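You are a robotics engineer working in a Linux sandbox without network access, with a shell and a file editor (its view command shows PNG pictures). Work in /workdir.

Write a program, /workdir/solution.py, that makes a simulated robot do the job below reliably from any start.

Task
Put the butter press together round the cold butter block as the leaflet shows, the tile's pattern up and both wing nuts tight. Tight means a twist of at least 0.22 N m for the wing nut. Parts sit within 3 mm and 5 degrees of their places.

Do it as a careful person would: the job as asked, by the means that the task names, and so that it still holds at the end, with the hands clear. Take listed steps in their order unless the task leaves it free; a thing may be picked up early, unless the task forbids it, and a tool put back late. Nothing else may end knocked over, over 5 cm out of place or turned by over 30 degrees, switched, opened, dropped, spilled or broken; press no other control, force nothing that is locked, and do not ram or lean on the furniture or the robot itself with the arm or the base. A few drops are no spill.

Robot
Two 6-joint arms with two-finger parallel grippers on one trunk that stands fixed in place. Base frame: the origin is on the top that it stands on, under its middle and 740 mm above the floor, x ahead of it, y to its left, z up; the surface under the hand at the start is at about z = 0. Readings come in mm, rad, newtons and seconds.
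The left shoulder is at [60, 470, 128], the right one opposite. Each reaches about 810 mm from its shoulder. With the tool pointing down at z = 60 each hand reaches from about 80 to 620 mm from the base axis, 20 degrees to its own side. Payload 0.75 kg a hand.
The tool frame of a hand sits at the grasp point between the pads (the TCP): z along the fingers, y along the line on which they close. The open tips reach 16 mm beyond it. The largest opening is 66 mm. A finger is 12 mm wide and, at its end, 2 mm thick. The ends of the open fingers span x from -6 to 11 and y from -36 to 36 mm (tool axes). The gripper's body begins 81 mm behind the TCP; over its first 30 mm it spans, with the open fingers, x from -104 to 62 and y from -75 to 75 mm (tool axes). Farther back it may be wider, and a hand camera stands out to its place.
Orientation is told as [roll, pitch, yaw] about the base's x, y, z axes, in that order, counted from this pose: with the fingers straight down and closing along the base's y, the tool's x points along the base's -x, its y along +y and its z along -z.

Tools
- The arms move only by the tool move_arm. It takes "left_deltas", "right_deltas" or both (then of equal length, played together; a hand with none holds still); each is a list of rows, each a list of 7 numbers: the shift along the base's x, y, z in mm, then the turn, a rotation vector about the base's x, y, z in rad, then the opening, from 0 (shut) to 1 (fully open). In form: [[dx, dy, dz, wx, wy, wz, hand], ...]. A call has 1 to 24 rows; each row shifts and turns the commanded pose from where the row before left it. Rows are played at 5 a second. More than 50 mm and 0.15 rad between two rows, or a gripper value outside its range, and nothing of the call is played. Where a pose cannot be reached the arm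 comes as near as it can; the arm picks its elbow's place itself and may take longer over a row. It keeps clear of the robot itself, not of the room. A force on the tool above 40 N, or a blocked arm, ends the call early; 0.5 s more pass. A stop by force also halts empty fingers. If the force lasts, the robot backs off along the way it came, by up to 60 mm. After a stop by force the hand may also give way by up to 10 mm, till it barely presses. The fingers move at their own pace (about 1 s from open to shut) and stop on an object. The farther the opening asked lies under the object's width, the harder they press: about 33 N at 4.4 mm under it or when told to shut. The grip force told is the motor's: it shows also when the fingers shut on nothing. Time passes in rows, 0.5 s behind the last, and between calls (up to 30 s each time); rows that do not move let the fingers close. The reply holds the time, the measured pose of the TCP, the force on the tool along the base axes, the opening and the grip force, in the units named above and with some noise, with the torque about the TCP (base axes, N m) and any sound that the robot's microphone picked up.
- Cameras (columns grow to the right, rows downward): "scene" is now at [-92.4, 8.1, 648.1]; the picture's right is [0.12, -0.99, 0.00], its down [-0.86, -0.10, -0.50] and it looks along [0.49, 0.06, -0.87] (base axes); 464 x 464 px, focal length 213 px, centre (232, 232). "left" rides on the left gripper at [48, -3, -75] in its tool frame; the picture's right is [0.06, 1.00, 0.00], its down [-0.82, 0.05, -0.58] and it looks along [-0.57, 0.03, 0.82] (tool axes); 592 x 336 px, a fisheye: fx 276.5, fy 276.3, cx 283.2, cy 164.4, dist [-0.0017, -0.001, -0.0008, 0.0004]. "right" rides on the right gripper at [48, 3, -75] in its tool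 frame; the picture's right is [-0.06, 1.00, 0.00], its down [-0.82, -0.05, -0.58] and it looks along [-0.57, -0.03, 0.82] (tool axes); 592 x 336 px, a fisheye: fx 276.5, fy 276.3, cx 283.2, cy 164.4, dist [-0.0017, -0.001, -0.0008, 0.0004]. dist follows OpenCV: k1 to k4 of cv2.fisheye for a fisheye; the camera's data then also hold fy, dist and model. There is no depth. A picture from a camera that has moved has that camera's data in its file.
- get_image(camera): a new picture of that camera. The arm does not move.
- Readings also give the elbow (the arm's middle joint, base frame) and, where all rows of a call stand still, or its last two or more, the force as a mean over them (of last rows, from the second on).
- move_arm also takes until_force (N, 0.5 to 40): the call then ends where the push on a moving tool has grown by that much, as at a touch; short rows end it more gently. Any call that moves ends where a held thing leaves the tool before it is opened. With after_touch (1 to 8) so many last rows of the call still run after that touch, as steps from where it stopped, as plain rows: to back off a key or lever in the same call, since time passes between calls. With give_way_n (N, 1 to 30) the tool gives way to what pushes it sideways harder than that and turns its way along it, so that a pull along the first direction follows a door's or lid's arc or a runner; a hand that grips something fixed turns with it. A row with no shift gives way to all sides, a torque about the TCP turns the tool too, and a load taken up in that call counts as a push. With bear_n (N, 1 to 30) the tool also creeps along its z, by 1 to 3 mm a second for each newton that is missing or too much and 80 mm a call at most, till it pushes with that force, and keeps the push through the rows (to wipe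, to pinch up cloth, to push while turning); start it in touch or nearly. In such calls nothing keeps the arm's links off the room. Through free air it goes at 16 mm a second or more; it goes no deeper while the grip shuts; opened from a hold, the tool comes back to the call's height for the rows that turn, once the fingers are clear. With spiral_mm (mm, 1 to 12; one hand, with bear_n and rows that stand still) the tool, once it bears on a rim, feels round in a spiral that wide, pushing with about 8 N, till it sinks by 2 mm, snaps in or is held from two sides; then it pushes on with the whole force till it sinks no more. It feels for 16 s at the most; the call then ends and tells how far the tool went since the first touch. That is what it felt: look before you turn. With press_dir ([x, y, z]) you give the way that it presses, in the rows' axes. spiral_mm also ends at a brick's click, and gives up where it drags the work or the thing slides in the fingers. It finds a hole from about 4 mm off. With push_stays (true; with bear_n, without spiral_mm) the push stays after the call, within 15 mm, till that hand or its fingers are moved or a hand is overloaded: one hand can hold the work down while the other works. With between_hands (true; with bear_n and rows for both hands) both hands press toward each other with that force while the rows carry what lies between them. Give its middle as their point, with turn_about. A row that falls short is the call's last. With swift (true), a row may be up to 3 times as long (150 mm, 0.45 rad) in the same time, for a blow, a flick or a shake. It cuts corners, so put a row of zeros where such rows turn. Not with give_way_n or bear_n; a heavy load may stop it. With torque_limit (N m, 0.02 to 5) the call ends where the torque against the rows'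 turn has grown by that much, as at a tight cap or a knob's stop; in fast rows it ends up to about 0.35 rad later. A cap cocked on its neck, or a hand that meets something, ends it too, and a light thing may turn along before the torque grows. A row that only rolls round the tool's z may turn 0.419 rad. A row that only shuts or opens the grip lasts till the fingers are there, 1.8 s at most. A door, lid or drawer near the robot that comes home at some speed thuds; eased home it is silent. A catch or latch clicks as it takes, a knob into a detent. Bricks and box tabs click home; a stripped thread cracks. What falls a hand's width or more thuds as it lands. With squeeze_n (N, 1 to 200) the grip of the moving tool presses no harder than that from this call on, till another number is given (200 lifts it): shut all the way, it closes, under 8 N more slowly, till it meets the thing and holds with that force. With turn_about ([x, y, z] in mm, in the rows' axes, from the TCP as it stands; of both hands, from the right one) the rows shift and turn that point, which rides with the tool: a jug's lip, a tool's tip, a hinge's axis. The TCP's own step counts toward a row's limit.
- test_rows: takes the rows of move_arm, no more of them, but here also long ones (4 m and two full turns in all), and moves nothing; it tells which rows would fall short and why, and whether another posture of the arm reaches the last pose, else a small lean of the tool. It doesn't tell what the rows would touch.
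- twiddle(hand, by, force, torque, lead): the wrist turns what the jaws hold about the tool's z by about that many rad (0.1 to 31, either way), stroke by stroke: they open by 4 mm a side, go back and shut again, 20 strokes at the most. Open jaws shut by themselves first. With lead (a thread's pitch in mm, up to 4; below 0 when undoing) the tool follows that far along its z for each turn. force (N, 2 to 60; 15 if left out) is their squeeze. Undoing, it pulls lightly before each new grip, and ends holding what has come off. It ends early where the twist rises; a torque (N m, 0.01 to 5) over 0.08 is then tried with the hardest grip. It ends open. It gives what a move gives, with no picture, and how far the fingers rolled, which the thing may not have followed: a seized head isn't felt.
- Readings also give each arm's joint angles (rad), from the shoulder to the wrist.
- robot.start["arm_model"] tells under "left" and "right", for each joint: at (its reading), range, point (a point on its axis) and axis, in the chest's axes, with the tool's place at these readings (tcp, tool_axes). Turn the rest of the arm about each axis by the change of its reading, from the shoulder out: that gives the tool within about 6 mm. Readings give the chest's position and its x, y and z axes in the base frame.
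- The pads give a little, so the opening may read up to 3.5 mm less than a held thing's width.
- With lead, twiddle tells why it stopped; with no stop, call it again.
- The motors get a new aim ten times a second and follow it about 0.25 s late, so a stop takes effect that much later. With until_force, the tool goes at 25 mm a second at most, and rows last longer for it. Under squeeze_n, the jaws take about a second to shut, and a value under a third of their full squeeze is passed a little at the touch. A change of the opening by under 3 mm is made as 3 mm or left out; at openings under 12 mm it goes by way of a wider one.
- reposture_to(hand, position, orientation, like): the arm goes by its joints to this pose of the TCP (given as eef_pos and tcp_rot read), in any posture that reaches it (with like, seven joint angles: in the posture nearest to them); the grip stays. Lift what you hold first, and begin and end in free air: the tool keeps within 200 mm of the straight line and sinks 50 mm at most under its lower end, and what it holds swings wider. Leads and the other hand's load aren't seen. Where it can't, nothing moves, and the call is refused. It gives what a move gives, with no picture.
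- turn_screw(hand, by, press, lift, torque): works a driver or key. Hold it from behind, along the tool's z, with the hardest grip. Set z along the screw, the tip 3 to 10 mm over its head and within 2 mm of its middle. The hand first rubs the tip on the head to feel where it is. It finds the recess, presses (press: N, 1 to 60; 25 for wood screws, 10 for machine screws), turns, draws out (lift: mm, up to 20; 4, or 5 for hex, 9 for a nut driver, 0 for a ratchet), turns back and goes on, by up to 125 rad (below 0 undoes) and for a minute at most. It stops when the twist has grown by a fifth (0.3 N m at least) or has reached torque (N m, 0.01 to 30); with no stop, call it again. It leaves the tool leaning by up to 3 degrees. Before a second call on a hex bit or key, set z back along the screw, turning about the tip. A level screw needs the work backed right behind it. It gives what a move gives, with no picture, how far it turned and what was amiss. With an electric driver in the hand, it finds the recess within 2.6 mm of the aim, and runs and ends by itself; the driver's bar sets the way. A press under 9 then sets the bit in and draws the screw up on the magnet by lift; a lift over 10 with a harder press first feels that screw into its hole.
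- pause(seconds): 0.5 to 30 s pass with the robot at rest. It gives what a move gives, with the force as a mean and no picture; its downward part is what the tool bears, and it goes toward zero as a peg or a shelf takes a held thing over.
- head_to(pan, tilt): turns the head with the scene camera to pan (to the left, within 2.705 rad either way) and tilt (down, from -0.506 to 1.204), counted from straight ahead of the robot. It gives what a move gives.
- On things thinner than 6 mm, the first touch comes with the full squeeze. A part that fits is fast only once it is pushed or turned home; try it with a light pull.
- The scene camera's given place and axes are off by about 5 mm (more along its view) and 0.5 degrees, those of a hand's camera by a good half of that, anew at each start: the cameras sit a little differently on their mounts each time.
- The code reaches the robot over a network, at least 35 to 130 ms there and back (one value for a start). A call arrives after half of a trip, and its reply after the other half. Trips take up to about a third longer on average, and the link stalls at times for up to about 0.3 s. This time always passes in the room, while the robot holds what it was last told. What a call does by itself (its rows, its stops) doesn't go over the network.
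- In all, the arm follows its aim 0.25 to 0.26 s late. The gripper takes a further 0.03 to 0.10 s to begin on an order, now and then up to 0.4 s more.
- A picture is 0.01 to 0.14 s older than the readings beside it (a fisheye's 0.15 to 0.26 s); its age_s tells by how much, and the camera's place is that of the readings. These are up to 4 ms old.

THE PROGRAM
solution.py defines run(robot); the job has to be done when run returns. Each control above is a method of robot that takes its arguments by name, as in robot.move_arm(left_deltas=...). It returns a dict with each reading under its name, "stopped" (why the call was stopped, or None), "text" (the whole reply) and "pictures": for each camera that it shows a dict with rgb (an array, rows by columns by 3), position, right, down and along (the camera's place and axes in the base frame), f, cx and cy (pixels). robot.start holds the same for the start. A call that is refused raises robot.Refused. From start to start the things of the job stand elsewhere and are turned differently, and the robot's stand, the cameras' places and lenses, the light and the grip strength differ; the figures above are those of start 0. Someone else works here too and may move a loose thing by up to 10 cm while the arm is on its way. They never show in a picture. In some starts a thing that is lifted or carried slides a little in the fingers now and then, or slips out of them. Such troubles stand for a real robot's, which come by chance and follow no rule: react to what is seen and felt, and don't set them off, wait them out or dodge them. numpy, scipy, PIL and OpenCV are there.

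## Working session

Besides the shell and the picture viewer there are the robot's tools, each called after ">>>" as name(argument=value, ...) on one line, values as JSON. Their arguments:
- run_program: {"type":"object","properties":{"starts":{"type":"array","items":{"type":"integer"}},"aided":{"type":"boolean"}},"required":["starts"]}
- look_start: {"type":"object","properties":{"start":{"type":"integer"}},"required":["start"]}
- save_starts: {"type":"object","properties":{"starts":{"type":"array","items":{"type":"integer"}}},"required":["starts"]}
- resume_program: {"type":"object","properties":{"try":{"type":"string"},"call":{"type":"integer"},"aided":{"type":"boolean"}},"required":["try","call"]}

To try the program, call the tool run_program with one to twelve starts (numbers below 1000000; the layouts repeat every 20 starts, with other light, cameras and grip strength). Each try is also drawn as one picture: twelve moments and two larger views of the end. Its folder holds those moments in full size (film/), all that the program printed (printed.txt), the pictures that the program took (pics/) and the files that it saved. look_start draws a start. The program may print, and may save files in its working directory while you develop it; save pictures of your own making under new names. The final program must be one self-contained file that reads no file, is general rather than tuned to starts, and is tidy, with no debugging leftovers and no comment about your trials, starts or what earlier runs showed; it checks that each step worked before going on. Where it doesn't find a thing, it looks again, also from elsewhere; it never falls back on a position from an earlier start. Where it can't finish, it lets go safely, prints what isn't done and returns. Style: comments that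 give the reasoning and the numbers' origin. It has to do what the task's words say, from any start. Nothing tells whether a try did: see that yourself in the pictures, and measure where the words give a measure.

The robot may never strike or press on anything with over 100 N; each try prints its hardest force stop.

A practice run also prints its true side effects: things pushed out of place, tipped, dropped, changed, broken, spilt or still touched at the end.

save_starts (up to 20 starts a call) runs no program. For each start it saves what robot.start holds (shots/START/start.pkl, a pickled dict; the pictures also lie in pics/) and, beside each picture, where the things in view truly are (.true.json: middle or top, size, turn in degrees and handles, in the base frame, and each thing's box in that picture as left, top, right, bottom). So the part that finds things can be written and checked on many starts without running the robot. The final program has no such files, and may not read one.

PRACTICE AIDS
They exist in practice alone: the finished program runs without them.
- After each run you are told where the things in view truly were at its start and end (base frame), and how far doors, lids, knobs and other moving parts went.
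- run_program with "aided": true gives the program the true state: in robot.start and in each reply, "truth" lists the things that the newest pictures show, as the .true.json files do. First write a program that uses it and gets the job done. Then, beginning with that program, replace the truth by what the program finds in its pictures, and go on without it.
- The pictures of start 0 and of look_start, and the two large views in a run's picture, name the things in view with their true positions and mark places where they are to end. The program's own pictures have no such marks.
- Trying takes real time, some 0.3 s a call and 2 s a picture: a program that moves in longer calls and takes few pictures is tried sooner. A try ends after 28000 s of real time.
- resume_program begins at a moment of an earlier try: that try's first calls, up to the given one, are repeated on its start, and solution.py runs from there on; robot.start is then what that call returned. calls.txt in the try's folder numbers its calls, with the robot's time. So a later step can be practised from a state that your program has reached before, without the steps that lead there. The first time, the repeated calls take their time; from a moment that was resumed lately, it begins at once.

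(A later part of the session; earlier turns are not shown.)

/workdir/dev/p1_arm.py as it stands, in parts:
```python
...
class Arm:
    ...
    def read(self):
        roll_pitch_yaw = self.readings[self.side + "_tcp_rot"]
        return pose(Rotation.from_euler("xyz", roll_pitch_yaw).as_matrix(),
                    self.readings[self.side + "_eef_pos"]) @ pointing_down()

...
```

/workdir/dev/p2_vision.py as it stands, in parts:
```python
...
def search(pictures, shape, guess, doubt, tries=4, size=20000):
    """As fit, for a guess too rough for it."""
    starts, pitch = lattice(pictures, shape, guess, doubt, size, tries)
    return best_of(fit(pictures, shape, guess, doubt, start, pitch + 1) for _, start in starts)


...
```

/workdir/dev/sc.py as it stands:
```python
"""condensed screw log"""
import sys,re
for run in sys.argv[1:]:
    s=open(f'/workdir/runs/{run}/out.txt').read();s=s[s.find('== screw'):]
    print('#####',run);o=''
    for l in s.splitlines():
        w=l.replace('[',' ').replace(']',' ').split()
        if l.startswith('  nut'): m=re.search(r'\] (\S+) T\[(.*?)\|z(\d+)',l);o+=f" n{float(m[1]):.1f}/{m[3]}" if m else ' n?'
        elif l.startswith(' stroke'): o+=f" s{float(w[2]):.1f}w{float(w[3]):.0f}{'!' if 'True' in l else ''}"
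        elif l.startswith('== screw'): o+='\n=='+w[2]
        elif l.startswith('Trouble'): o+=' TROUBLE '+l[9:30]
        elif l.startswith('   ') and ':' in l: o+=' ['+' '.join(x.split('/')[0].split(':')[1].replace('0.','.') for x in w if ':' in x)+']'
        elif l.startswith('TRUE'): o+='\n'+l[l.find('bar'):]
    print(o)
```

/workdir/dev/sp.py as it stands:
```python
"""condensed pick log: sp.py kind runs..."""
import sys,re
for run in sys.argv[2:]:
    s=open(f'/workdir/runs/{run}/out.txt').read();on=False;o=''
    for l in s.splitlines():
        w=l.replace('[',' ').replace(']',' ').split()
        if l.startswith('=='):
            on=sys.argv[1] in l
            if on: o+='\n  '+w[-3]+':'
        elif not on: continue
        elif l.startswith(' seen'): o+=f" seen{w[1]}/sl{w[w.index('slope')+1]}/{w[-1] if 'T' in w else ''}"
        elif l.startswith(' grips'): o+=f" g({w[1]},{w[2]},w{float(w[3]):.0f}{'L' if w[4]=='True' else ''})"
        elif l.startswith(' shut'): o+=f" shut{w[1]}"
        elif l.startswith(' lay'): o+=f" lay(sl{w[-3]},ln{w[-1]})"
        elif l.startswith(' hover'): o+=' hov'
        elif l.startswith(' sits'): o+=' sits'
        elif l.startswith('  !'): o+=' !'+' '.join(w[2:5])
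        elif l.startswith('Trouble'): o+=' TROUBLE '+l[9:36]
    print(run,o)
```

>>> run_program(starts=[62,65,72,73,74,75,78,79,80,81,82,83], aided=true)

```text
start 62: the program ran to its end; ended at 2334 s after 1163 calls; force stops 0; side effects: none; picture: runs/040_start62/film.png
truly, at the start (base frame, mm): butter press base middle [322.0, 1.0, 68.0], turned -177.0 degrees; pattern tile middle [220.0, -345.0, 17.0], turned -117.0 degrees; cold butter block middle [253.0, -163.0, 25.0], turned 32.0 degrees; long side board middle [256.0, 409.0, 40.0], turned -96.0 degrees; short end board middle [382.0, 428.0, 36.0], turned -96.0 degrees; spacer collar middle [515.0, -233.0, 12.0], turned 176.0 degrees; long side board middle [313.0, 403.0, 40.0], turned -96.0 degrees; short end board middle [381.0, 301.0, 36.0], turned -96.0 degrees; spacer collar middle [312.0, -278.0, 14.0], turned -62.0 degrees; red peg middle [461.0, 451.0, 39.0], turned 84.0 degrees; red peg middle [458.0, 415.0, 39.0], turned 84.0 degrees; red peg middle [454.0, 379.0, 39.0], turned 84.0 degrees; red peg middle [450.0, 344.0, 39.0], turned 84.0 degrees; plunger bar middle [370.0, -222.0, 23.0], turned -90.0 degrees; wing nut middle [445.0, -257.0, 17.0], turned -9.0 degrees; wing nut middle [445.0, -102.0, 17.0], turned -19.0 degrees
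truly, at the end (base frame, mm): butter press base middle [224.0, 23.0, 68.0], turned 167.0 degrees; long side board middle [216.0, -10.0, 54.0], turned -13.0 degrees; short end board middle [170.0, 36.0, 58.0], turned 76.0 degrees; spacer collar middle [321.0, 0.0, 111.0], turned 151.0 degrees; long side board middle [232.0, 56.0, 54.0], turned -13.0 degrees; short end board middle [279.0, 10.0, 58.0], turned -104.0 degrees; spacer collar middle [127.0, 46.0, 111.0], turned -36.0 degrees; red peg middle [186.0, -17.0, 43.0], turned -47.0 degrees; red peg middle [240.0, -30.0, 43.0], turned -46.0 degrees; red peg middle [208.0, 76.0, 43.0], turned -137.0 degrees; red peg middle [262.0, 63.0, 43.0], turned 147.0 degrees; plunger bar middle [223.0, 22.0, 90.0], turned 167.0 degrees; wing nut middle [127.0, 46.0, 130.0], turned 52.0 degrees; wing nut middle [321.0, 0.0, 130.0], turned -4.0 degrees; green parts board middle [349.0, 370.0, 12.0], turned -96.0 degrees; vinegar cruet middle [275.0, -690.0, 46.0], turned 90.0 degrees
3652s real, cpu 114, mem 216 1 troubles | done

start 65: the program ran to its end; ended at 2085 s after 1093 calls; force stops 0; side effects: none; picture: runs/040_start65/film.png
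truly, at the start (base frame, mm): butter press base middle [344.0, 126.0, 68.0], turned -176.0 degrees; pattern tile middle [215.0, -348.0, 16.0], turned 159.0 degrees; cold butter block middle [172.0, -161.0, 17.0], turned -103.0 degrees; long side board middle [260.0, 392.0, 40.0], turned -89.0 degrees; short end board middle [383.0, 427.0, 36.0], turned -89.0 degrees; spacer collar middle [474.0, -283.0, 14.0], turned 135.0 degrees; long side board middle [318.0, 393.0, 40.0], turned -89.0 degrees; short end board middle [398.0, 301.0, 36.0], turned -89.0 degrees; spacer collar middle [488.0, -86.0, 11.0], turned -111.0 degrees; red peg middle [459.0, 460.0, 39.0], turned 91.0 degrees; red peg middle [459.0, 424.0, 39.0], turned 91.0 degrees; red peg middle [460.0, 388.0, 39.0], turned 91.0 degrees; red peg middle [461.0, 352.0, 39.0], turned 91.0 degrees; plunger bar middle [345.0, -307.0, 23.0], turned -85.0 degrees; wing nut middle [290.0, -138.0, 17.0], turned 69.0 degrees; wing nut middle [504.0, -357.0, 9.0], turned 150.0 degrees
truly, at the end (base frame, mm): butter press base middle [226.0, 22.0, 68.0], turned 163.0 degrees; long side board middle [216.0, -10.0, 54.0], turned -17.0 degrees; short end board middle [173.0, 39.0, 58.0], turned 73.0 degrees; spacer collar middle [131.0, 51.0, 111.0], turned -172.0 degrees; long side board middle [236.0, 55.0, 54.0], turned -17.0 degrees; short end board middle [280.0, 6.0, 58.0], turned -107.0 degrees; spacer collar middle [322.0, -7.0, 111.0], turned -123.0 degrees; red peg middle [185.0, -15.0, 43.0], turned -51.0 degrees; red peg middle [239.0, -32.0, 43.0], turned -50.0 degrees; red peg middle [213.0, 76.0, 43.0], turned -138.0 degrees; red peg middle [266.0, 60.0, 43.0], turned 174.0 degrees; plunger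 bar middle [227.0, 21.0, 90.0], turned 163.0 degrees; wing nut middle [130.0, 51.0, 130.0], turned 132.0 degrees; wing nut middle [322.0, -7.0, 130.0], turned 46.0 degrees; green parts board middle [356.0, 366.0, 12.0], turned -88.0 degrees; vinegar cruet middle [275.0, -690.0, 46.0], turned 90.0 degrees
3322s real, cpu 97, mem 214 0 troubles | done

start 72: the program ran to its end; ended at 1967 s after 1030 calls; force stops 0; side effects: none; picture: runs/040_start72/film.png
truly, at the start (base frame, mm): butter press base middle [349.0, 4.0, 68.0], turned -155.0 degrees; pattern tile middle [248.0, -373.0, 18.0], turned -18.0 degrees; cold butter block middle [244.0, -201.0, 25.0], turned 162.0 degrees; long side board middle [256.0, 328.0, 40.0], turned -91.0 degrees; short end board middle [380.0, 358.0, 36.0], turned -91.0 degrees; spacer collar middle [437.0, -185.0, 11.0], turned 102.0 degrees; long side board middle [314.0, 327.0, 40.0], turned -91.0 degrees; short end board middle [390.0, 232.0, 36.0], turned -91.0 degrees; spacer collar middle [457.0, -257.0, 14.0], turned -166.0 degrees; red peg middle [457.0, 388.0, 39.0], turned 89.0 degrees; red peg middle [456.0, 352.0, 39.0], turned 89.0 degrees; red peg middle [456.0, 316.0, 39.0], turned 89.0 degrees; red peg middle [455.0, 280.0, 39.0], turned 89.0 degrees; plunger bar middle [370.0, -322.0, 23.0], turned -90.0 degrees; wing nut middle [478.0, -341.0, 17.0], turned -17.0 degrees; green parts board middle [355.0, 296.0, 12.0], turned -91.0 degrees
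truly, at the end (base frame, mm): butter press base middle [237.0, 19.0, 68.0], turned 166.0 degrees; long side board middle [230.0, -13.0, 54.0], turned -14.0 degrees; short end board middle [183.0, 33.0, 58.0], turned 76.0 degrees; spacer collar middle [334.0, -4.0, 111.0], turned 76.0 degrees; long side board middle [246.0, 53.0, 54.0], turned -14.0 degrees; short end board middle [292.0, 6.0, 58.0], turned -105.0 degrees; red peg middle [199.0, -20.0, 43.0], turned 41.0 degrees; red peg middle [253.0, -34.0, 43.0], turned 44.0 degrees; red peg middle [222.0, 72.0, 43.0], turned -139.0 degrees; red peg middle [276.0, 59.0, 43.0], turned -160.0 degrees; plunger bar middle [237.0, 19.0, 90.0], turned 166.0 degrees; wing nut middle [140.0, 44.0, 130.0], turned 125.0 degrees; wing nut middle [335.0, -5.0, 130.0], turned -172.0 degrees; green parts board middle [354.0, 297.0, 12.0], turned -91.0 degrees; green parts board middle [370.0, -322.0, 4.0], turned -90.0 degrees; vinegar cruet middle [275.0, -790.0, 46.0], turned 90.0 degrees
3113s real, cpu 92, mem 214 0 troubles | done

start 73: the program ran to its end; ended at 1400 s after 706 calls; force stops 0; side effects: none; picture: runs/040_start73/film.png
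truly, at the start (base frame, mm): butter press base middle [365.0, -72.0, 68.0], turned -133.0 degrees; pattern tile middle [249.0, -485.0, 18.0], turned -21.0 degrees; cold butter block middle [116.0, -309.0, 17.0], turned 150.0 degrees; long side board middle [240.0, 289.0, 40.0], turned -96.0 degrees; short end board middle [367.0, 308.0, 36.0], turned -96.0 degrees; spacer collar middle [444.0, -456.0, 14.0], turned 37.0 degrees; long side board middle [298.0, 283.0, 40.0], turned -96.0 degrees; short end board middle [366.0, 181.0, 36.0], turned -96.0 degrees; spacer collar middle [499.0, -438.0, 11.0], turned 64.0 degrees; red peg middle [446.0, 332.0, 39.0], turned 84.0 degrees; red peg middle [442.0, 296.0, 39.0], turned 84.0 degrees; red peg middle [439.0, 260.0, 39.0], turned 84.0 degrees; red peg middle [435.0, 224.0, 39.0], turned 84.0 degrees; plunger bar middle [339.0, -383.0, 23.0], turned -79.0 degrees; wing nut middle [498.0, -347.0, 9.0], turned -84.0 degrees; wing nut middle [428.0, -377.0, 17.0], turned 33.0 degrees
truly, at the end (base frame, mm): butter press base middle [235.0, 22.0, 68.0], turned 166.0 degrees; long side board middle [226.0, -11.0, 54.0], turned -15.0 degrees; short end board middle [180.0, 36.0, 58.0], turned -105.0 degrees; spacer collar middle [138.0, 47.0, 112.0], turned 113.0 degrees; long side board middle [243.0, 55.0, 54.0], turned -14.0 degrees; short end board middle [289.0, 8.0, 58.0], turned -105.0 degrees; spacer collar middle [559.0, -494.0, 6.0], turned 52.0 degrees; red peg middle [196.0, -17.0, 43.0], turned 42.0 degrees; red peg middle [249.0, -31.0, 43.0], turned 57.0 degrees; red peg middle [219.0, 75.0, 43.0], turned -139.0 degrees; red peg middle [273.0, 61.0, 43.0], turned -160.0 degrees; plunger bar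 middle [235.0, 21.0, 91.0], turned 166.0 degrees; wing nut middle [498.0, -347.0, 9.0], turned -84.0 degrees; wing nut middle [426.0, -379.0, 17.0], turned 32.0 degrees; green parts board middle [339.0, -383.0, 4.0], turned -79.0 degrees; green parts board middle [336.0, 249.0, 12.0], turned -96.0 degrees
1782s real, cpu 73, mem 214 8 troubles | p1_arm.Mishap: too many attempts have failed

start 74: the program ran to its end; ended at 1864 s after 977 calls; force stops 0; side effects: none; picture: runs/040_start74/film.png
truly, at the start (base frame, mm): butter press base middle [324.0, 63.0, 68.0], turned -174.0 degrees; pattern tile middle [152.0, -296.0, 15.0], turned -148.0 degrees; cold butter block middle [134.0, -124.0, 17.0], turned -129.0 degrees; long side board middle [270.0, 442.0, 40.0], turned -97.0 degrees; short end board middle [397.0, 459.0, 36.0], turned -97.0 degrees; spacer collar middle [475.0, -288.0, 11.0], turned 149.0 degrees; long side board middle [328.0, 435.0, 40.0], turned -97.0 degrees; short end board middle [394.0, 332.0, 36.0], turned -97.0 degrees; spacer collar middle [303.0, -123.0, 14.0], turned -84.0 degrees; red peg middle [477.0, 481.0, 39.0], turned 83.0 degrees; red peg middle [472.0, 446.0, 39.0], turned 83.0 degrees; red peg middle [468.0, 410.0, 39.0], turned 83.0 degrees; red peg middle [464.0, 374.0, 39.0], turned 83.0 degrees; plunger bar middle [339.0, -295.0, 23.0], turned 74.0 degrees; wing nut middle [439.0, -211.0, 17.0], turned -119.0 degrees; wing nut middle [384.0, -136.0, 17.0], turned -98.0 degrees
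truly, at the end (base frame, mm): butter press base middle [232.0, 21.0, 68.0], turned 165.0 degrees; long side board middle [224.0, -12.0, 54.0], turned -15.0 degrees; short end board middle [178.0, 35.0, 58.0], turned -105.0 degrees; spacer collar middle [329.0, -4.0, 111.0], turned -129.0 degrees; long side board middle [241.0, 54.0, 54.0], turned -15.0 degrees; short end board middle [287.0, 6.0, 58.0], turned -105.0 degrees; red peg middle [271.0, 60.0, 43.0], turned 154.0 degrees; red peg middle [247.0, -33.0, 43.0], turned 42.0 degrees; red peg middle [193.0, -18.0, 43.0], turned 41.0 degrees; red peg middle [217.0, 74.0, 43.0], turned 176.0 degrees; plunger bar middle [232.0, 20.0, 90.0], turned -15.0 degrees; wing nut middle [136.0, 46.0, 130.0], turned -53.0 degrees; wing nut middle [329.0, -5.0, 130.0], turned 23.0 degrees; green parts board middle [364.0, 400.0, 12.0], turned -97.0 degrees; green parts board middle [331.0, -249.0, 4.0], turned -96.0 degrees; vinegar cruet middle [275.0, -690.0, 46.0], turned 90.0 degrees
2770s real, cpu 93, mem 215 1 troubles | done

start 75: the program ran to its end; ended at 2036 s after 1055 calls; force stops 0; side effects: none; picture: runs/040_start75/film.png
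truly, at the start (base frame, mm): butter press base middle [342.0, -14.0, 68.0], turned -77.0 degrees; pattern tile middle [230.0, -436.0, 18.0], turned -49.0 degrees; cold butter block middle [181.0, -210.0, 21.0], turned -169.0 degrees; long side board middle [266.0, 316.0, 40.0], turned -86.0 degrees; short end board middle [387.0, 357.0, 36.0], turned -86.0 degrees; spacer collar middle [451.0, -190.0, 13.0], turned 97.0 degrees; long side board middle [324.0, 321.0, 40.0], turned -86.0 degrees; short end board middle [408.0, 232.0, 36.0], turned -86.0 degrees; red peg middle [461.0, 395.0, 39.0], turned 94.0 degrees; red peg middle [463.0, 359.0, 39.0], turned 94.0 degrees; red peg middle [466.0, 323.0, 39.0], turned 94.0 degrees; red peg middle [468.0, 287.0, 39.0], turned 94.0 degrees; plunger bar middle [360.0, -320.0, 23.0], turned -93.0 degrees; wing nut middle [453.0, -359.0, 21.0], turned 177.0 degrees; wing nut middle [485.0, -305.0, 17.0], turned -8.0 degrees; green parts board middle [368.0, 294.0, 12.0], turned -86.0 degrees
truly, at the end (base frame, mm): butter press base middle [222.0, 25.0, 68.0], turned -19.0 degrees; long side board middle [211.0, -7.0, 54.0], turned -20.0 degrees; short end board middle [170.0, 44.0, 58.0], turned -110.0 degrees; spacer collar middle [316.0, -8.0, 111.0], turned 67.0 degrees; long side board middle [234.0, 57.0, 54.0], turned -19.0 degrees; short end board middle [275.0, 6.0, 58.0], turned -110.0 degrees; spacer collar middle [128.0, 58.0, 112.0], turned -45.0 degrees; red peg middle [180.0, -11.0, 43.0], turned 37.0 degrees; red peg middle [232.0, -29.0, 43.0], turned 37.0 degrees; red peg middle [211.0, 79.0, 43.0], turned -110.0 degrees; red peg middle [264.0, 60.0, 43.0], turned 175.0 degrees; plunger bar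 middle [222.0, 23.0, 90.0], turned -19.0 degrees; wing nut middle [127.0, 58.0, 130.0], turned 152.0 degrees; wing nut middle [316.0, -9.0, 130.0], turned 159.0 degrees; green parts board middle [360.0, -320.0, 4.0], turned -93.0 degrees; green parts board middle [366.0, 294.0, 12.0], turned -85.0 degrees
3035s real, cpu 97, mem 216 1 troubles | done

start 78: the program ran to its end; ended at 2032 s after 948 calls; force stops 7, the hardest at 48 N; side effects: bp butter broken; picture: runs/040_start78/film.png
truly, at the start (base frame, mm): butter press base middle [371.0, 86.0, 68.0], turned 146.0 degrees; pattern tile middle [192.0, -327.0, 14.0], turned 65.0 degrees; cold butter block middle [160.0, -183.0, 17.0], turned 49.0 degrees; long side board middle [245.0, 451.0, 40.0], turned -93.0 degrees; short end board middle [371.0, 477.0, 36.0], turned -93.0 degrees; spacer collar middle [504.0, -193.0, 14.0], turned -162.0 degrees; long side board middle [303.0, 448.0, 40.0], turned -93.0 degrees; short end board middle [377.0, 351.0, 36.0], turned -93.0 degrees; spacer collar middle [450.0, -171.0, 14.0], turned 10.0 degrees; red peg middle [448.0, 505.0, 39.0], turned 87.0 degrees; red peg middle [446.0, 469.0, 39.0], turned 87.0 degrees; red peg middle [445.0, 433.0, 39.0], turned 87.0 degrees; red peg middle [443.0, 397.0, 39.0], turned 87.0 degrees; plunger bar middle [370.0, -222.0, 23.0], turned -90.0 degrees; wing nut middle [301.0, -84.0, 9.0], turned -58.0 degrees; wing nut middle [553.0, -253.0, 9.0], turned -21.0 degrees
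truly, at the end (base frame, mm): butter press base middle [217.0, 36.0, 68.0], turned 170.0 degrees; pattern tile middle [284.0, -202.0, 18.0], turned 46.0 degrees; cold butter block middle [334.0, -259.0, 18.0], turned -157.0 degrees; long side board middle [388.0, 501.0, 23.0], turned 63.0 degrees; short end board middle [340.0, 478.0, 14.0], turned -91.0 degrees; spacer collar middle [333.0, -264.0, 33.0], turned -30.0 degrees; long side board middle [261.0, 342.0, 40.0], turned -45.0 degrees; short end board middle [377.0, 351.0, 36.0], turned -93.0 degrees; spacer collar middle [365.0, -246.0, 33.0], turned 77.0 degrees; red peg middle [452.0, 507.0, 39.0], turned 77.0 degrees; red peg middle [450.0, 471.0, 39.0], turned 76.0 degrees; red peg middle [320.0, 359.0, 39.0], turned -27.0 degrees; red peg middle [443.0, 397.0, 39.0], turned 87.0 degrees; plunger bar middle [410.0, -301.0, 23.0], turned 22.0 degrees; wing nut middle [389.0, -182.0, 21.0], turned 45.0 degrees; wing nut middle [553.0, -253.0, 9.0], turned -21.0 degrees
2171s real, cpu 126, mem 215 18 troubles | GAVE UP collar

start 79: the program ran to its end; ended at 2115 s after 968 calls; force stops 0; side effects: none; picture: runs/040_start79/film.png
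truly, at the start (base frame, mm): butter press base middle [286.0, 83.0, 68.0], turned 34.0 degrees; pattern tile middle [173.0, -274.0, 14.0], turned -25.0 degrees; cold butter block middle [181.0, -119.0, 22.0], turned 35.0 degrees; long side board middle [249.0, 423.0, 40.0], turned -92.0 degrees; short end board middle [374.0, 451.0, 36.0], turned -92.0 degrees; spacer collar middle [430.0, -140.0, 14.0], turned -12.0 degrees; long side board middle [307.0, 421.0, 40.0], turned -92.0 degrees; short end board middle [382.0, 325.0, 36.0], turned -92.0 degrees; spacer collar middle [476.0, -120.0, 14.0], turned -114.0 degrees; red peg middle [451.0, 481.0, 39.0], turned 88.0 degrees; red peg middle [450.0, 445.0, 39.0], turned 88.0 degrees; red peg middle [449.0, 409.0, 39.0], turned 88.0 degrees; red peg middle [448.0, 373.0, 39.0], turned 88.0 degrees; plunger bar middle [362.0, -226.0, 23.0], turned -89.0 degrees; wing nut middle [296.0, -337.0, 17.0], turned 4.0 degrees; wing nut middle [495.0, -303.0, 16.0], turned -80.0 degrees
truly, at the end (base frame, mm): butter press base middle [244.0, 20.0, 68.0], turned -2.0 degrees; pattern tile middle [441.0, -224.0, 18.0], turned 22.0 degrees; cold butter block middle [278.0, -208.0, 25.0], turned -134.0 degrees; long side board middle [424.0, 464.0, 74.0], turned -23.0 degrees; short end board middle [372.0, 452.0, 36.0], turned -91.0 degrees; spacer collar middle [422.0, -304.0, 14.0], turned -26.0 degrees; long side board middle [307.0, 421.0, 40.0], turned -92.0 degrees; short end board middle [383.0, 311.0, 36.0], turned -22.0 degrees; spacer collar middle [476.0, -120.0, 14.0], turned -114.0 degrees; red peg middle [448.0, 406.0, 39.0], turned 91.0 degrees; red peg middle [448.0, 373.0, 39.0], turned 88.0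 degrees; plunger bar middle [341.0, -265.0, 30.0], turned 45.0 degrees; wing nut middle [283.0, -308.0, 21.0], turned 22.0 degrees; wing nut middle [495.0, -303.0, 16.0], turned -80.0 degrees; vinegar cruet middle [275.0, -690.0, 46.0], turned 90.0 degrees; salt shaker middle [195.0, -690.0, 31.0], turned 90.0 degrees
2151s real, cpu 129, mem 213 13 troubles | GAVE UP peg

start 80: the program ran to its end; ended at 2038 s after 940 calls; force stops 1, the hardest at 49 N; side effects: none; picture: runs/040_start80/film.png
truly, at the start (base frame, mm): butter press base middle [355.0, 46.0, 68.0], turned -89.0 degrees; pattern tile middle [237.0, -375.0, 18.0], turned 179.0 degrees; cold butter block middle [215.0, -218.0, 23.0], turned 11.0 degrees; long side board middle [237.0, 411.0, 40.0], turned -105.0 degrees; short end board middle [365.0, 411.0, 36.0], turned -105.0 degrees; spacer collar middle [302.0, -174.0, 14.0], turned 2.0 degrees; long side board middle [293.0, 397.0, 40.0], turned -105.0 degrees; short end board middle [345.0, 286.0, 36.0], turned -105.0 degrees; spacer collar middle [481.0, -257.0, 14.0], turned -133.0 degrees; red peg middle [447.0, 422.0, 39.0], turned 75.0 degrees; red peg middle [438.0, 388.0, 39.0], turned 75.0 degrees; red peg middle [428.0, 353.0, 39.0], turned 75.0 degrees; red peg middle [419.0, 318.0, 39.0], turned 75.0 degrees; plunger bar middle [373.0, -289.0, 23.0], turned -89.0 degrees; wing nut middle [554.0, -336.0, 9.0], turned -126.0 degrees; wing nut middle [505.0, -414.0, 17.0], turned -12.0 degrees
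truly, at the end (base frame, mm): butter press base middle [227.0, 24.0, 68.0], turned -25.0 degrees; pattern tile middle [386.0, -293.0, 50.0], turned -66.0 degrees; cold butter block middle [347.0, -250.0, 24.0], turned -156.0 degrees; long side board middle [398.0, 358.0, 54.0], turned 157.0 degrees; short end board middle [340.0, 291.0, 23.0], turned -104.0 degrees; spacer collar middle [299.0, -176.0, 14.0], turned 4.0 degrees; long side board middle [293.0, 397.0, 40.0], turned -105.0 degrees; short end board middle [373.0, 277.0, 23.0], turned -104.0 degrees; spacer collar middle [451.0, -207.0, 14.0], turned -141.0 degrees; red peg middle [446.0, 423.0, 39.0], turned 75.0 degrees; red peg middle [380.0, 407.0, 39.0], turned 59.0 degrees; red peg middle [465.0, 343.0, 18.0], turned 56.0 degrees; red peg middle [422.0, 318.0, 39.0], turned 74.0 degrees; plunger bar middle [395.0, -350.0, 23.0], turned 28.0 degrees; wing nut middle [554.0, -336.0, 9.0], turned -126.0 degrees; wing nut middle [288.0, -210.0, 21.0], turned -67.0 degrees
2121s real, cpu 123, mem 215 12 troubles |   ! 937  5.48

start 81: the program ran to its end; ended at 1491 s after 711 calls; force stops 0; side effects: none; picture: runs/040_start81/film.png
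truly, at the start (base frame, mm): butter press base middle [344.0, 46.0, 68.0], turned -90.0 degrees; pattern tile middle [187.0, -327.0, 18.0], turned -122.0 degrees; cold butter block middle [167.0, -146.0, 23.0], turned 72.0 degrees; long side board middle [202.0, 387.0, 40.0], turned -96.0 degrees; short end board middle [329.0, 406.0, 36.0], turned -96.0 degrees; spacer collar middle [466.0, -355.0, 11.0], turned -94.0 degrees; long side board middle [260.0, 381.0, 40.0], turned -96.0 degrees; short end board middle [328.0, 280.0, 36.0], turned -96.0 degrees; spacer collar middle [424.0, -348.0, 14.0], turned -94.0 degrees; red peg middle [407.0, 431.0, 39.0], turned 84.0 degrees; red peg middle [404.0, 395.0, 39.0], turned 84.0 degrees; red peg middle [400.0, 359.0, 39.0], turned 84.0 degrees; red peg middle [397.0, 323.0, 39.0], turned 84.0 degrees; plunger bar middle [320.0, -272.0, 23.0], turned -90.0 degrees; wing nut middle [418.0, -109.0, 9.0], turned 47.0 degrees; wing nut middle [391.0, -399.0, 17.0], turned -141.0 degrees
truly, at the end (base frame, mm): butter press base middle [225.0, 22.0, 68.0], turned -36.0 degrees; pattern tile middle [238.0, -193.0, 18.0], turned -134.0 degrees; cold butter block middle [354.0, -354.0, 25.0], turned -157.0 degrees; long side board middle [369.0, 280.0, 47.0], turned 157.0 degrees; short end board middle [343.0, 422.0, 44.0], turned -180.0 degrees; long side board middle [260.0, 381.0, 40.0], turned -96.0 degrees; short end board middle [294.0, 283.0, 14.0], turned -96.0 degrees; spacer collar middle [259.0, -272.0, 14.0], turned 87.0 degrees; red peg middle [402.0, 410.0, 55.0], turned 90.0 degrees; red peg middle [362.0, 381.0, 39.0], turned 135.0 degrees; red peg middle [401.0, 359.0, 39.0], turned 84.0 degrees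; red peg middle [397.0, 323.0, 39.0], turned 84.0 degrees; plunger bar middle [357.0, -254.0, 23.0], turned 46.0 degrees; wing nut middle [418.0, -109.0, 9.0], turned 47.0 degrees; wing nut middle [299.0, -213.0, 21.0], turned -67.0 degrees; green parts board middle [320.0, -272.0, 4.0], turned -90.0 degrees
1651s real, cpu 94, mem 213 1 troubles |  lay 0.24 [ 256.56 -275.13    6.59] slope 0.02 lean 0.0

start 82: the program ran to its end; ended at 2092 s after 975 calls; force stops 1, the hardest at 45 N; side effects: none; picture: runs/040_start82/film.png
truly, at the start (base frame, mm): butter press base middle [322.0, 1.0, 68.0], turned -177.0 degrees; pattern tile middle [220.0, -345.0, 17.0], turned -117.0 degrees; cold butter block middle [253.0, -163.0, 25.0], turned 32.0 degrees; long side board middle [256.0, 409.0, 40.0], turned -96.0 degrees; short end board middle [382.0, 428.0, 36.0], turned -96.0 degrees; spacer collar middle [515.0, -233.0, 12.0], turned 176.0 degrees; long side board middle [313.0, 403.0, 40.0], turned -96.0 degrees; short end board middle [381.0, 301.0, 36.0], turned -96.0 degrees; spacer collar middle [312.0, -278.0, 14.0], turned -62.0 degrees; red peg middle [461.0, 451.0, 39.0], turned 84.0 degrees; red peg middle [458.0, 415.0, 39.0], turned 84.0 degrees; red peg middle [454.0, 379.0, 39.0], turned 84.0 degrees; red peg middle [450.0, 344.0, 39.0], turned 84.0 degrees; plunger bar middle [370.0, -222.0, 23.0], turned -90.0 degrees; wing nut middle [445.0, -257.0, 17.0], turned -9.0 degrees; wing nut middle [445.0, -102.0, 17.0], turned -19.0 degrees
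truly, at the end (base frame, mm): butter press base middle [222.0, 22.0, 68.0], turned 166.0 degrees; pattern tile middle [452.0, -238.0, 18.0], turned -159.0 degrees; cold butter block middle [275.0, -225.0, 25.0], turned -135.0 degrees; long side board middle [339.0, 339.0, 22.0], turned 70.0 degrees; short end board middle [350.0, 431.0, 14.0], turned -95.0 degrees; spacer collar middle [310.0, -206.0, 48.0], turned 8.0 degrees; long side board middle [307.0, 404.0, 40.0], turned -99.0 degrees; short end board middle [408.0, 294.0, 23.0], turned -94.0 degrees; spacer collar middle [308.0, -299.0, 14.0], turned -63.0 degrees; red peg middle [458.0, 455.0, 39.0], turned 92.0 degrees; red peg middle [392.0, 368.0, 35.0], turned 166.0 degrees; red peg middle [453.0, 380.0, 39.0], turned 84.0 degrees; red peg middle [452.0, 343.0, 39.0], turned 83.0 degrees; plunger bar middle [366.0, -300.0, 31.0], turned 22.0 degrees; wing nut middle [443.0, -101.0, 17.0], turned -19.0 degrees; green parts board middle [351.0, 369.0, 12.0], turned -96.0 degrees
2174s real, cpu 137, mem 214 14 troubles |  lay 0.04 [387.56 364.7    7.43] slope 0.0 lean -0.04

start 83: the program ran to its end; ended at 3143 s after 1434 calls; force stops 2, the hardest at 41 N; side effects: none; picture: runs/040_start83/film.png
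truly, at the start (base frame, mm): butter press base middle [319.0, 80.0, 68.0], turned 65.0 degrees; pattern tile middle [216.0, -287.0, 16.0], turned -123.0 degrees; cold butter block middle [102.0, -129.0, 17.0], turned -4.0 degrees; long side board middle [268.0, 455.0, 40.0], turned -97.0 degrees; short end board middle [395.0, 471.0, 36.0], turned -97.0 degrees; spacer collar middle [422.0, -275.0, 14.0], turned 1.0 degrees; long side board middle [325.0, 448.0, 40.0], turned -97.0 degrees; short end board middle [390.0, 344.0, 36.0], turned -97.0 degrees; spacer collar middle [425.0, -234.0, 14.0], turned 180.0 degrees; red peg middle [474.0, 493.0, 39.0], turned 83.0 degrees; red peg middle [470.0, 457.0, 39.0], turned 83.0 degrees; red peg middle [465.0, 421.0, 39.0], turned 83.0 degrees; red peg middle [460.0, 385.0, 39.0], turned 83.0 degrees; plunger bar middle [370.0, -222.0, 23.0], turned -90.0 degrees; wing nut middle [514.0, -278.0, 10.0], turned -76.0 degrees; wing nut middle [512.0, -187.0, 17.0], turned 116.0 degrees
truly, at the end (base frame, mm): butter press base middle [213.0, 35.0, 68.0], turned -12.0 degrees; pattern tile middle [330.0, -240.0, 57.0], turned 33.0 degrees; cold butter block middle [289.0, -199.0, 25.0], turned 45.0 degrees; long side board middle [422.0, 477.0, 45.0], turned 124.0 degrees; short end board middle [311.0, 346.0, 14.0], turned -103.0 degrees; spacer collar middle [422.0, -275.0, 14.0], turned 1.0 degrees; long side board middle [245.0, 421.0, 14.0], turned -92.0 degrees; short end board middle [394.0, 330.0, 36.0], turned -24.0 degrees; spacer collar middle [425.0, -234.0, 14.0], turned -180.0 degrees; red peg middle [478.0, 495.0, 39.0], turned 86.0 degrees; red peg middle [472.0, 453.0, 39.0], turned 104.0 degrees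; red peg middle [430.0, 423.0, 23.0], turned -100.0 degrees; red peg middle [461.0, 386.0, 39.0], turned 83.0 degrees; plunger bar middle [332.0, -307.0, 23.0], turned 19.0 degrees; wing nut middle [410.0, -142.0, 21.0], turned -157.0 degrees; wing nut middle [511.0, -181.0, 17.0], turned 120.0 degrees
3133s real, cpu 172, mem 216 26 troubles | GAVE UP pattern tile
```

```bash
cd /workdir; grep -h Trouble runs/040_start{62,74,75}/out.txt | cut -c1-150; grep -n "^== collar" -A16 runs/040_start73/out.txt | sed -n 12,60p | cut -c1-170; python3 dev/sc.py 040_start{62,65,72} | cut -c1-700; python3 dev/sp.py "wing nut" 040_start{62,65,72,74,75}
```

```text
Trouble: stopped in row 4 (right hand): the held thing left the tool; the commanded pose is now the measured one.
Trouble: stopped in row 24 (right hand): the held thing left the tool; the commanded pose is now the measured one.
Trouble: the wing nut is not where it was.
193- hover -1.2 [201.1  -4.4   1.6   0.9  -2.9  37.6]
194- press [201.1  -5.3   2.8   0.8  -2.7  32.9] [ 3.6 10.8  1.5]
195-   23.4(1.3,1.6) d24.3 9.3(0.6,0.4) h8.8/2
196- -> [  7.8 -20.4  25.3   0.6   0.8   8.6]
197- held 0.81 0.5 [-0.5 90.6  0.  -0.5 -0.1 -0.4]
198- sits 0.62 0.9 [ 18.1 -48.5   0.1  -0.5  -0.7   2.2] T[-7,-1,1|z112 y113 t0]
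199:== collar [100.   0.] call 585 t 1100.4
200- seen 0.77 [ 1. -1. -2.] slope 0.46 T[2,4,-2|z11 y64 t28]
201- grips 0.28 inf 0 False
202- near 0.08 [-1.86 -1.32  0.43]
203-Trouble: the collar is not where it was.
204:== collar [100.   0.] call 599 t 1134.2
205- found collar 0.91 [327. 102.  12.] 0.84 T[189,55,-100|z112 y113 t0]
206- seen 0.19 [  0. -17.  10.] slope 1.82 T[189,39,-90|z112 y113 t0]
207-Trouble: the collar is not where it was.
208:== collar [100.   0.] call 622 t 1190.4
209- found collar 0.58 [171. 505.  13.] 0.7 T[33,458,-99|z112 y113 t0]
210-  ! 634  18.59
211-  ! 636  15.66
212- seen 0.41 [-7.  5.  3.] slope 1.53 T[26,463,-97|z112 y113 t0]
213-Trouble: the collar is not where it was.
214:== collar [100.   0.] call 643 t 1243.5
215- found collar 0.46 [ 44. 374.  15.] 1.88 T[-94,327,-97|z112 y113 t0]
216-  ! 656  20.54
217-  ! 658  37.68
218-Trouble: a place is out of reach.
219:== collar [100.   0.] call 665 t 1293.7
220-  ! 668  19.0
221-  ! 670  38.4
222-Trouble: a place is out of reach.
223:== collar [100.   0.] call 677 t 1325.0
224-  ! 680  18.41
225-  ! 682  40.12
226-Trouble: a place is out of reach.
227:== collar [100.   0.] call 689 t 1355.9
228-  ! 692  18.65
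229-  ! 694  39.22
230-Trouble: a place is out of reach.
231:== collar [100.   0.] call 701 t 1386.4
232-  ! 704  18.2
233-  ! 706  39.44
234-Trouble: a place is out of reach.
235-TRUE tile(1,0,32,t0) bloc(-2,0,59,t0) boar(1,34,54,t0) boar(57,-0,58,t0) coll(100,-1,112,t0) boar(0,-34,54,t0) boar(-56,1,58,t0) peg(28,47,43,t0) peg(-26,48,43,t0) pe
236-Traceback (most recent call last):
237-  File "/workdir/dev/harness.py", line 45, in go
238-    try: fn(r)
239-         ~~^^^
240-  File "solution.py", line 29, in main
241-    try: job.assemble()
##### 040_start62

==117.8 n7.5/138 s2.1w17 n7.1/137 s3.2w17 n6.5/137 s3.2w17 n5.8/136 s3.2w17 n5.2/136 s3.2w17 n4.6/135 s3.2w17 n4.0/134 s3.2w17 n3.3/134 s3.2w17 n2.7/133 s3.2w17 n2.1/132 s3.2w17 n1.4/132 s3.2w17 n0.8/131 s3.2w17 n0.2/131 s2.1w16 n-0.2/130
==None n7.5/138 s1.6w17 n7.2/138 s3.2w17 n6.6/137 s3.2w17 n5.9/136 s3.1w17 n5.3/136 s3.2w17 n4.7/135 s3.2w17 n4.1/135 s3.2w17 n3.4/134 s3.2w17 n2.8/133 s3.1w17 n2.2/133 s3.2w17 n1.6/132 s3.1w17 n0.9/131 s3.2w17 n0.3/131 s3.2w17 n-0.3/130 s2.7w16! [.13 .12 .10 .08 .11 .09 .11 .07 .26 .51 .62 .48 .89] n-1.0/130
==None n-0.1/130 s0.9w17 n-0.3/130 s2.6w16! [.29 .29 .28 .35 .74] n-0.8/130
==None n-0.8/130 s0.4w16! [.28 .52 .44 .24 .56] n-1.0/130 s0.5w16! [.12 .10 .39 .06 .39 .60] n-1.0/130 s0.3w16 n-0.9/130 s0.5w16! [.29 .49 .65 .67 .57 .62 .07] n-1.0/130 s0.5w16! [.11 .12 .35 .48 .57] n-1.0/130 s0.4w16 n-0.9/130 s0.5w16! [.10 .11 .43 .52 .62 .64 .74] n-1.0/130
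bar(1,1,90,t0) nut(100,-1,130,t0) nut(-100,1,130,t0) coll(-92,-3,143,t11) coll(107,-1,145,t12) bar(2,-1,144,t3) peg(-27,-51,125,t9) peg(26,-50,129,t9) peg(-27,51,126,t7) peg(26,45,127,t8) boar(-57,-4,121,t4) boar(58,0,123,t3) boar(0,-40,116,t4) boar(-2,34,117,t4)
##### 040_start65

==117.8 n7.5/138 s1.5w17 n7.2/138 s3.1w17 n6.6/137 s3.2w17 n6.0/136 s3.1w17 n5.3/136 s3.2w17 n4.7/135 s3.2w17 n4.1/134 s3.1w17 n3.5/134 s3.1w17 n2.8/133 s3.2w17 n2.2/133 s3.2w17 n1.6/132 s3.2w17 n0.9/131 s3.2w17 n0.3/131 s2.7w17 n-0.2/130
==None n7.5/138 s2.0w17 n7.1/137 s3.1w17 n6.5/137 s3.1w17 n5.8/136 s3.1w17 n5.2/136 s3.2w17 n4.6/135 s3.2w17 n4.0/134 s3.1w17 n3.4/134 s3.2w17 n2.7/133 s3.1w17 n2.1/132 s3.2w17 n1.5/132 s3.2w17 n0.8/131 s3.1w17 n0.2/131 s3.1w16! [.10 .14 .11 .12 .12 .11] n-0.4/130 s0.3w17 n-0.4/130 s1.5w17! [.13 .13 .12 .09 .06 -.02 .09 .17 .30 .39 .36 .38 .34 .26 .46 .95] n-0.8/130
==None n-0.2/130 s0.6w17! [.12 .01 .00 .13 .07] n-0.4/130 s0.5w17! [.17 .14 .11 .06 .04 .09 .10 .31 .40 .38 .33 .38 .61 .48 .82] n-0.6/130
==None n-0.7/130 s0.4w16! [.27 .40 .62 .75] n-0.8/130
bar(-1,1,90,t0) nut(100,0,130,t0) nut(-100,-0,130,t0) coll(105,-2,147,t12) bar(3,-3,143,t3) peg(-25,-56,126,t9) peg(29,-54,124,t9) peg(-26,43,126,t7) peg(24,43,127,t8) boar(-55,-8,120,t4) boar(60,-5,123,t3) boar(2,-41,118,t3) boar(-3,33,117,t4)
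##### 040_start72

==117.8 n7.5/138 s1.9w17 n7.1/137 s3.1w17 n6.5/137 s3.1w17 n5.9/136 s3.1w17 n5.2/136 s3.1w17 n4.6/135 s3.1w17 n4.0/134 s3.2w17 n3.4/134 s3.1w17 n2.8/133 s3.1w17 n2.1/132 s3.1w17 n1.5/132 s3.1w17 n0.9/131 s3.2w17 n0.2/131 s2.2w17 n-0.2/130
==None n7.5/138 s1.7w17 n7.2/138 s3.1w17 n6.5/137 s3.1w17 n5.9/136 s3.1w17 n5.3/136 s3.1w17 n4.7/135 s3.1w17 n4.0/135 s3.1w17 n3.4/134 s3.1w17 n2.8/133 s3.1w17 n2.2/133 s3.1w17 n1.5/132 s3.1w17 n0.9/131 s3.1w17 n0.3/131 s3.1w17 n-0.3/130 s0.7w16! [.10 .15 .12 .13 .12 .11 .13 .11 .03 .10 .14 .11 .12 .10 .12 .06 .09 .08 .10 .13 .10 .09 .09 .11 .10 .10 .15 .13 .07 .17 .12 .13 .14 .10 .09 .09 .32 .40 .36 .37 .48 .83] n-0.9/130
==None n-0.2/130 s0.7w16 n-0.3/130 s1.2w16! [.31 .41 .47 .13 .10 .12 .20 .50 .94] n-0.6/130
==None n-0.8/130 s0.4w16! [.14 .11 .56 .22 .70 .84] n-0.9/130
bar(0,0,90,t0) nut(-101,-0,130,t0) nut(100,-1,130,t0) coll(100,-1,149,t12) bar(2,-5,134,t3) peg(-23,-53,128,t8) peg(28,-53,129,t9) peg(-27,45,126,t8) peg(25,47,123,t8) boar(-62,-8,116,t4) boar(57,-3,122,t3) boar(-1,-41,118,t4) boar(-4,34,117,t3)
040_start62 
  610: seen0.65/sl1.58/t90 g(inf,10.34,w12) shut11.8 lay(sl1.49,ln-0.44) seen0.68/sl1.57/t90 g(inf,14.75,w44L) shut41.3 !stopped in row TROUBLE stopped in row 4 (right han
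  654: seen0.66/sl2.05/t117 g(inf,7.14,w44) shut42.7 lay(sl0.52,ln0.88) seen0.64/sl0.02/t0 g(1.31,inf,w0) shut16.9 hov sits
  716: seen0.57/sl1.57/t90 g(inf,10.67,w12) shut11.8 lay(sl1.58,ln-0.04) seen0.68/sl1.57/t90 g(inf,14.87,w44L) shut42.1 lay(sl0.13,ln-0.68) !stopped in row seen0.65/sl0.0/t0 g(1.94,inf,w0) shut16.9 hov sits
040_start65 
  657: seen0.68/sl1.51/t90 g(inf,5.8,w44L) shut43.0 lay(sl0.09,ln0.84) seen0.65/sl0.01/t0 g(0.57,inf,w0) shut16.8 hov hov hov sits
  736: seen0.66/sl1.59/t90 g(inf,17.71,w44L) shut43.0 lay(sl0.19,ln0.88) seen0.59/sl0.01/t0 g(1.56,inf,w0) shut16.8 hov sits
040_start72 
  590: seen0.61/sl1.56/t90 g(inf,10.4,w12) shut11.8 lay(sl1.54,ln-0.28) seen0.7/sl1.57/t90 g(inf,10.98,w44L) shut40.9 lay(sl0.03,ln0.92) !stopped in row seen0.69/sl0.01/t0 g(1.47,inf,w0) shut16.7 hov sits
  664: seen0.76/sl2.03/t117 g(inf,7.12,w44) shut42.5 lay(sl0.48,ln0.96) seen0.64/sl0.02/t0 g(0.93,inf,w0) shut16.7 hov sits
040_start74 
  535: seen0.63/sl1.58/t90 g(inf,10.07,w44L) shut41.2 lay(sl0.06,ln0.88) !stopped in row TROUBLE stopped in row 24 (right ha
  558: seen0.72/sl0.01/t0 g(0.65,inf,w0) shut16.8 hov sits
  598: seen0.64/sl1.56/t90 g(inf,10.36,w12) shut11.8 lay(sl1.43,ln-0.4) seen0.68/sl1.57/t90 g(inf,12.29,w44L) shut40.9 lay(sl0.15,ln0.88) !stopped in row seen0.69/sl0.03/t0 g(0.43,inf,w0) shut16.8 hov sits
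040_start75 
  591: seen0.05/sl1.8/t0 TROUBLE the wing nut is not where i
  601: seen0.64/sl0.01/t0 g(1.3,inf,w0) shut16.9 hov hov hov hov sits
  676: seen0.54/sl1.57/t90 g(inf,10.26,w12) shut12.0 lay(sl1.52,ln0.32) seen0.65/sl1.58/t90 g(inf,11.13,w44L) shut41.1 lay(sl0.02,ln0.96) seen0.59/sl0.03/t0 g(0.92,inf,w0) shut16.9 hov sits
```

```bash
cd /workdir; cat > dev/sd.py <<'E'
"""condensed drop log"""
import sys,re
for run in sys.argv[1:]:
    s=open(f'/workdir/runs/{run}/out.txt').read();on=False;o=''
    for l in s.splitlines():
        w=l.replace('[',' ').replace(']',' ').split()
        tr=re.search(r'T\[(.*?)\|z(\d+) y(\S+) t(\d+)',l)
        e=f"e{max(abs(int(float(x))) for x in tr[1].split(','))}z{tr[2]}t{tr[4]}" if tr else ''
        if l.startswith('=='):
            on='drop' not in l or 'tr' in o[-3:]
            k=l[3:9]
            if 'drop' in l: on=False
            else: o+=f'\n  {k} {w[-3]}:'
        elif l.startswith('Trouble'): o+=' TR:'+re.sub(r'\b(the|is|a|not|in|on|of)\b ','',l[9:])[:22]
        elif l.startswith('GAVE'): o+=' GAVEUP'
        elif not on: continue
        elif l.startswith(' found'): o+=f" F{[x for x in w if x[:2]=='0.'][0]}{e}"
        elif l.startswith(' seen'): o+=f" S{w[1]}/{w[w.index('slope')+1]}{e}"
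        elif l.startswith(' grips'): o+=f" g({float(w[1]):.0f},{float(w[2]):.0f},w{float(w[3]):.0f}{'L' if w[4]=='True' else ''})"
        elif l.startswith(' shut'): o+=f" w{w[1]}"
        elif l.startswith(' lay'): o+=f" lay{w[-3]}"
    print(run,o)
E
python3 dev/sd.py 040_start{78,79,80}
```

```text
040_start78 
  long b 126: F0.77e1z13t101 S0.76/1.77e1z13t101 g(inf,10,w15) w14.7 lay1.56 S0.8/1.78e1z21t102 g(inf,10,w15) w14.7 lay0.0 S0.24/1.18e15z54t103 TR:long board where it wa
  long b 201: F0.82e1z23t82 S0.84/0.0e1z40t0 g(1,inf,w0) w11.0 lay0.04
  patter 254: F0.74e3z14t10 S0.72/2.93e1z14t10 g(inf,18,w49L) w51.0 lay1.58 S0.7/1.57e1z57t90 g(inf,6,w49) w48.6 lay0.01 S0.82/0.0e1z18t0 g(1,inf,w0) w48.6 lay0.03 TR:end board where it was TR:there no grip end boar TR:there no grip end boar TR:there no grip end boar TR:there no grip end boar TR:there no grip end boar TR:there no grip end boar TR:there no grip end boar GAVEUP
  plunge 471: F0.77e0z23t0 S0.83/0.01e0z23t0 g(1,inf,w0) w31.4 lay0.01 TR:peg where it was.
  peg ag 554: F0.67e2z55t0 S0.73/0.0e2z55t0 g(1,inf,w0) w12.5 lay0.01
  butter 607: F0.61e3z17t0 S0.61/0.02e3z17t0 g(2,inf,w0) w45.1 lay0.05
  wing n 706: F0.67e3z16t117 S0.63/2.07e2z16t117 g(inf,13,w44) w42.6 lay2.37 S0.66/1.62e2z17t90 g(inf,20,w12) w13.9 lay1.51 S0.65/1.56e3z17t90 g(inf,29,w44L) w41.3 lay1.32 S0.64/1.56e2z17t90 g(inf,19,w44L) w42.9 lay0.42 S0.7/0.0e2z21t0 g(1,inf,w0) w16.8 lay0.01
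  collar 838: F0.72e3z14t0 S0.75/0.02e2z14t0 g(1,inf,w0) w24.3 lay0.01 TR:stopped row 3 (right h
  collar 870: S0.0/0.01e24z36t0 TR:collar where it was.
  collar 879: F0.5e367z36t0 S0.74/0.02e2z14t0 g(0,inf,w0) w24.2 lay0.05 TR:stopped row 5 (right h lay0.1 TR:stopped row 6 (right h lay0.09 TR:stopped row 6 (right h lay0.09 TR:stopped row 6 (right h lay0.09 TR:stopped row 6 (right h lay0.07 TR:stopped row 4 (right h GAVEUP
040_start79 
  butter 132: F0.76e1z22t5 S0.68/0.09e2z22t5 g(2,inf,w0) w45.2 lay0.01 TR:fingers did close wing TR:wing nut where it was. TR:fingers did close wing TR:wing nut where it was.
  wing n 356: F0.59e2z21t0 S0.66/0.01e2z21t0 g(2,inf,w0) w16.8 lay0.03
  collar 405: F0.74e1z14t0 S0.82/0.01e1z14t0 g(0,inf,w0) w24.8 lay0.01
  long b 457: F0.83e3z40t0 S0.8/0.0e3z40t0 g(0,inf,w0) w11.2 lay0.02
  patter 513: F0.81e1z14t5 S0.75/0.09e2z14t5 g(1,inf,w0) w48.8 lay0.02 TR:end board where it was
  end bo 601: F0.77e2z36t0 S0.78/0.01e2z36t0 g(0,inf,w0) w11.2 lay0.01
  plunge 661: F0.78e1z23t0 S0.67/0.0e2z23t0 g(6,inf,w0) w31.6 lay0.01 TR:peg where it was. TR:peg nowhere to be seen TR:peg where it was. TR:there no grip peg. TR:there no grip peg. TR:there no grip peg. TR:there no grip peg. TR:there no grip peg. GAVEUP
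040_start80 
  end bo 132: F0.72e5z36t0 S0.79/0.01e6z36t0 g(95,1,w13) TR:stopped row 2 (left ha
  end bo 163: S0.45/1.29e4z23t70 TR:end board where it was
  end bo 177: F0.5e20z23t70 S0.64/1.47e7z23t70 g(inf,94,w13) TR:there no grip end boar
  end bo 204: S0.8/1.2e6z23t70 g(inf,87,w13) TR:there no grip end boar
  end bo 218: S0.81/1.2e6z23t70 g(inf,87,w13) TR:there no grip end boar
  end bo 232: S0.81/1.19e6z23t70 g(inf,88,w13) TR:there no grip end boar
  end bo 246: S0.71/1.19e6z23t70 g(inf,87,w13) TR:there no grip end boar
  end bo 261: S0.75/1.2e6z23t70 g(inf,86,w13) TR:there no grip end boar GAVEUP
  plunge 295: F0.75e4z23t0 S0.7/0.0e4z23t0 g(1,inf,w0) w31.3 lay0.01
  peg ag 350: F0.71e5z15t90 S0.73/1.56e5z15t90 g(inf,4,w14) w12.5 lay0.02 S0.3/0.3e17z15t90 TR:peg where it was.
  peg ag 390: F0.8e20z15t90 S0.72/1.56e20z15t90 g(inf,11,w14) w12.5 lay1.57 S0.57/1.58e20z15t90 g(inf,8,w14) w12.5 lay0.0 S0.63/0.02e15z39t180 g(0,inf,w0) w12.5 lay0.02
  butter 477: F0.74e200z23t7 S0.36/0.43e197z23t7 g(138,78,w47L) TR:there no grip butter.
  butter 506: S0.41/1.43e192z23t7 g(inf,3,w47) TR:butter where it was.
  butter 525: F0.69e2z23t7 S0.74/0.12e2z23t7 g(2,inf,w0) w45.2 lay0.02 TR:there no grip wing nut
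  wing n 679: F0.73e4z18t83 S0.65/1.43e3z18t83 g(inf,11,w12) w11.6 lay1.54 S0.71/1.59e3z17t90 g(inf,20,w12) w12.2 lay1.56 S0.7/1.59e2z17t90 g(inf,22,w44L) w42.9 lay0.55 S0.66/0.01e3z21t0 g(79,1,w44) w42.6 lay0.04 S0.68/0.01e3z21t0 g(9,inf,w0) w16.8 lay0.05
  collar 799: F0.82e312z14t0 S0.8/0.03e5z14t0 g(1,inf,w0) w24.4 lay0.03
  long b 852: F0.76e7z40t0 S0.79/0.0e7z40t0 g(1,inf,w0) w11.0 lay0.02
  patter 908: F0.75e3z18t0 S0.66/0.03e2z18t0 g(0,inf,w0) w48.7 lay0.02
```

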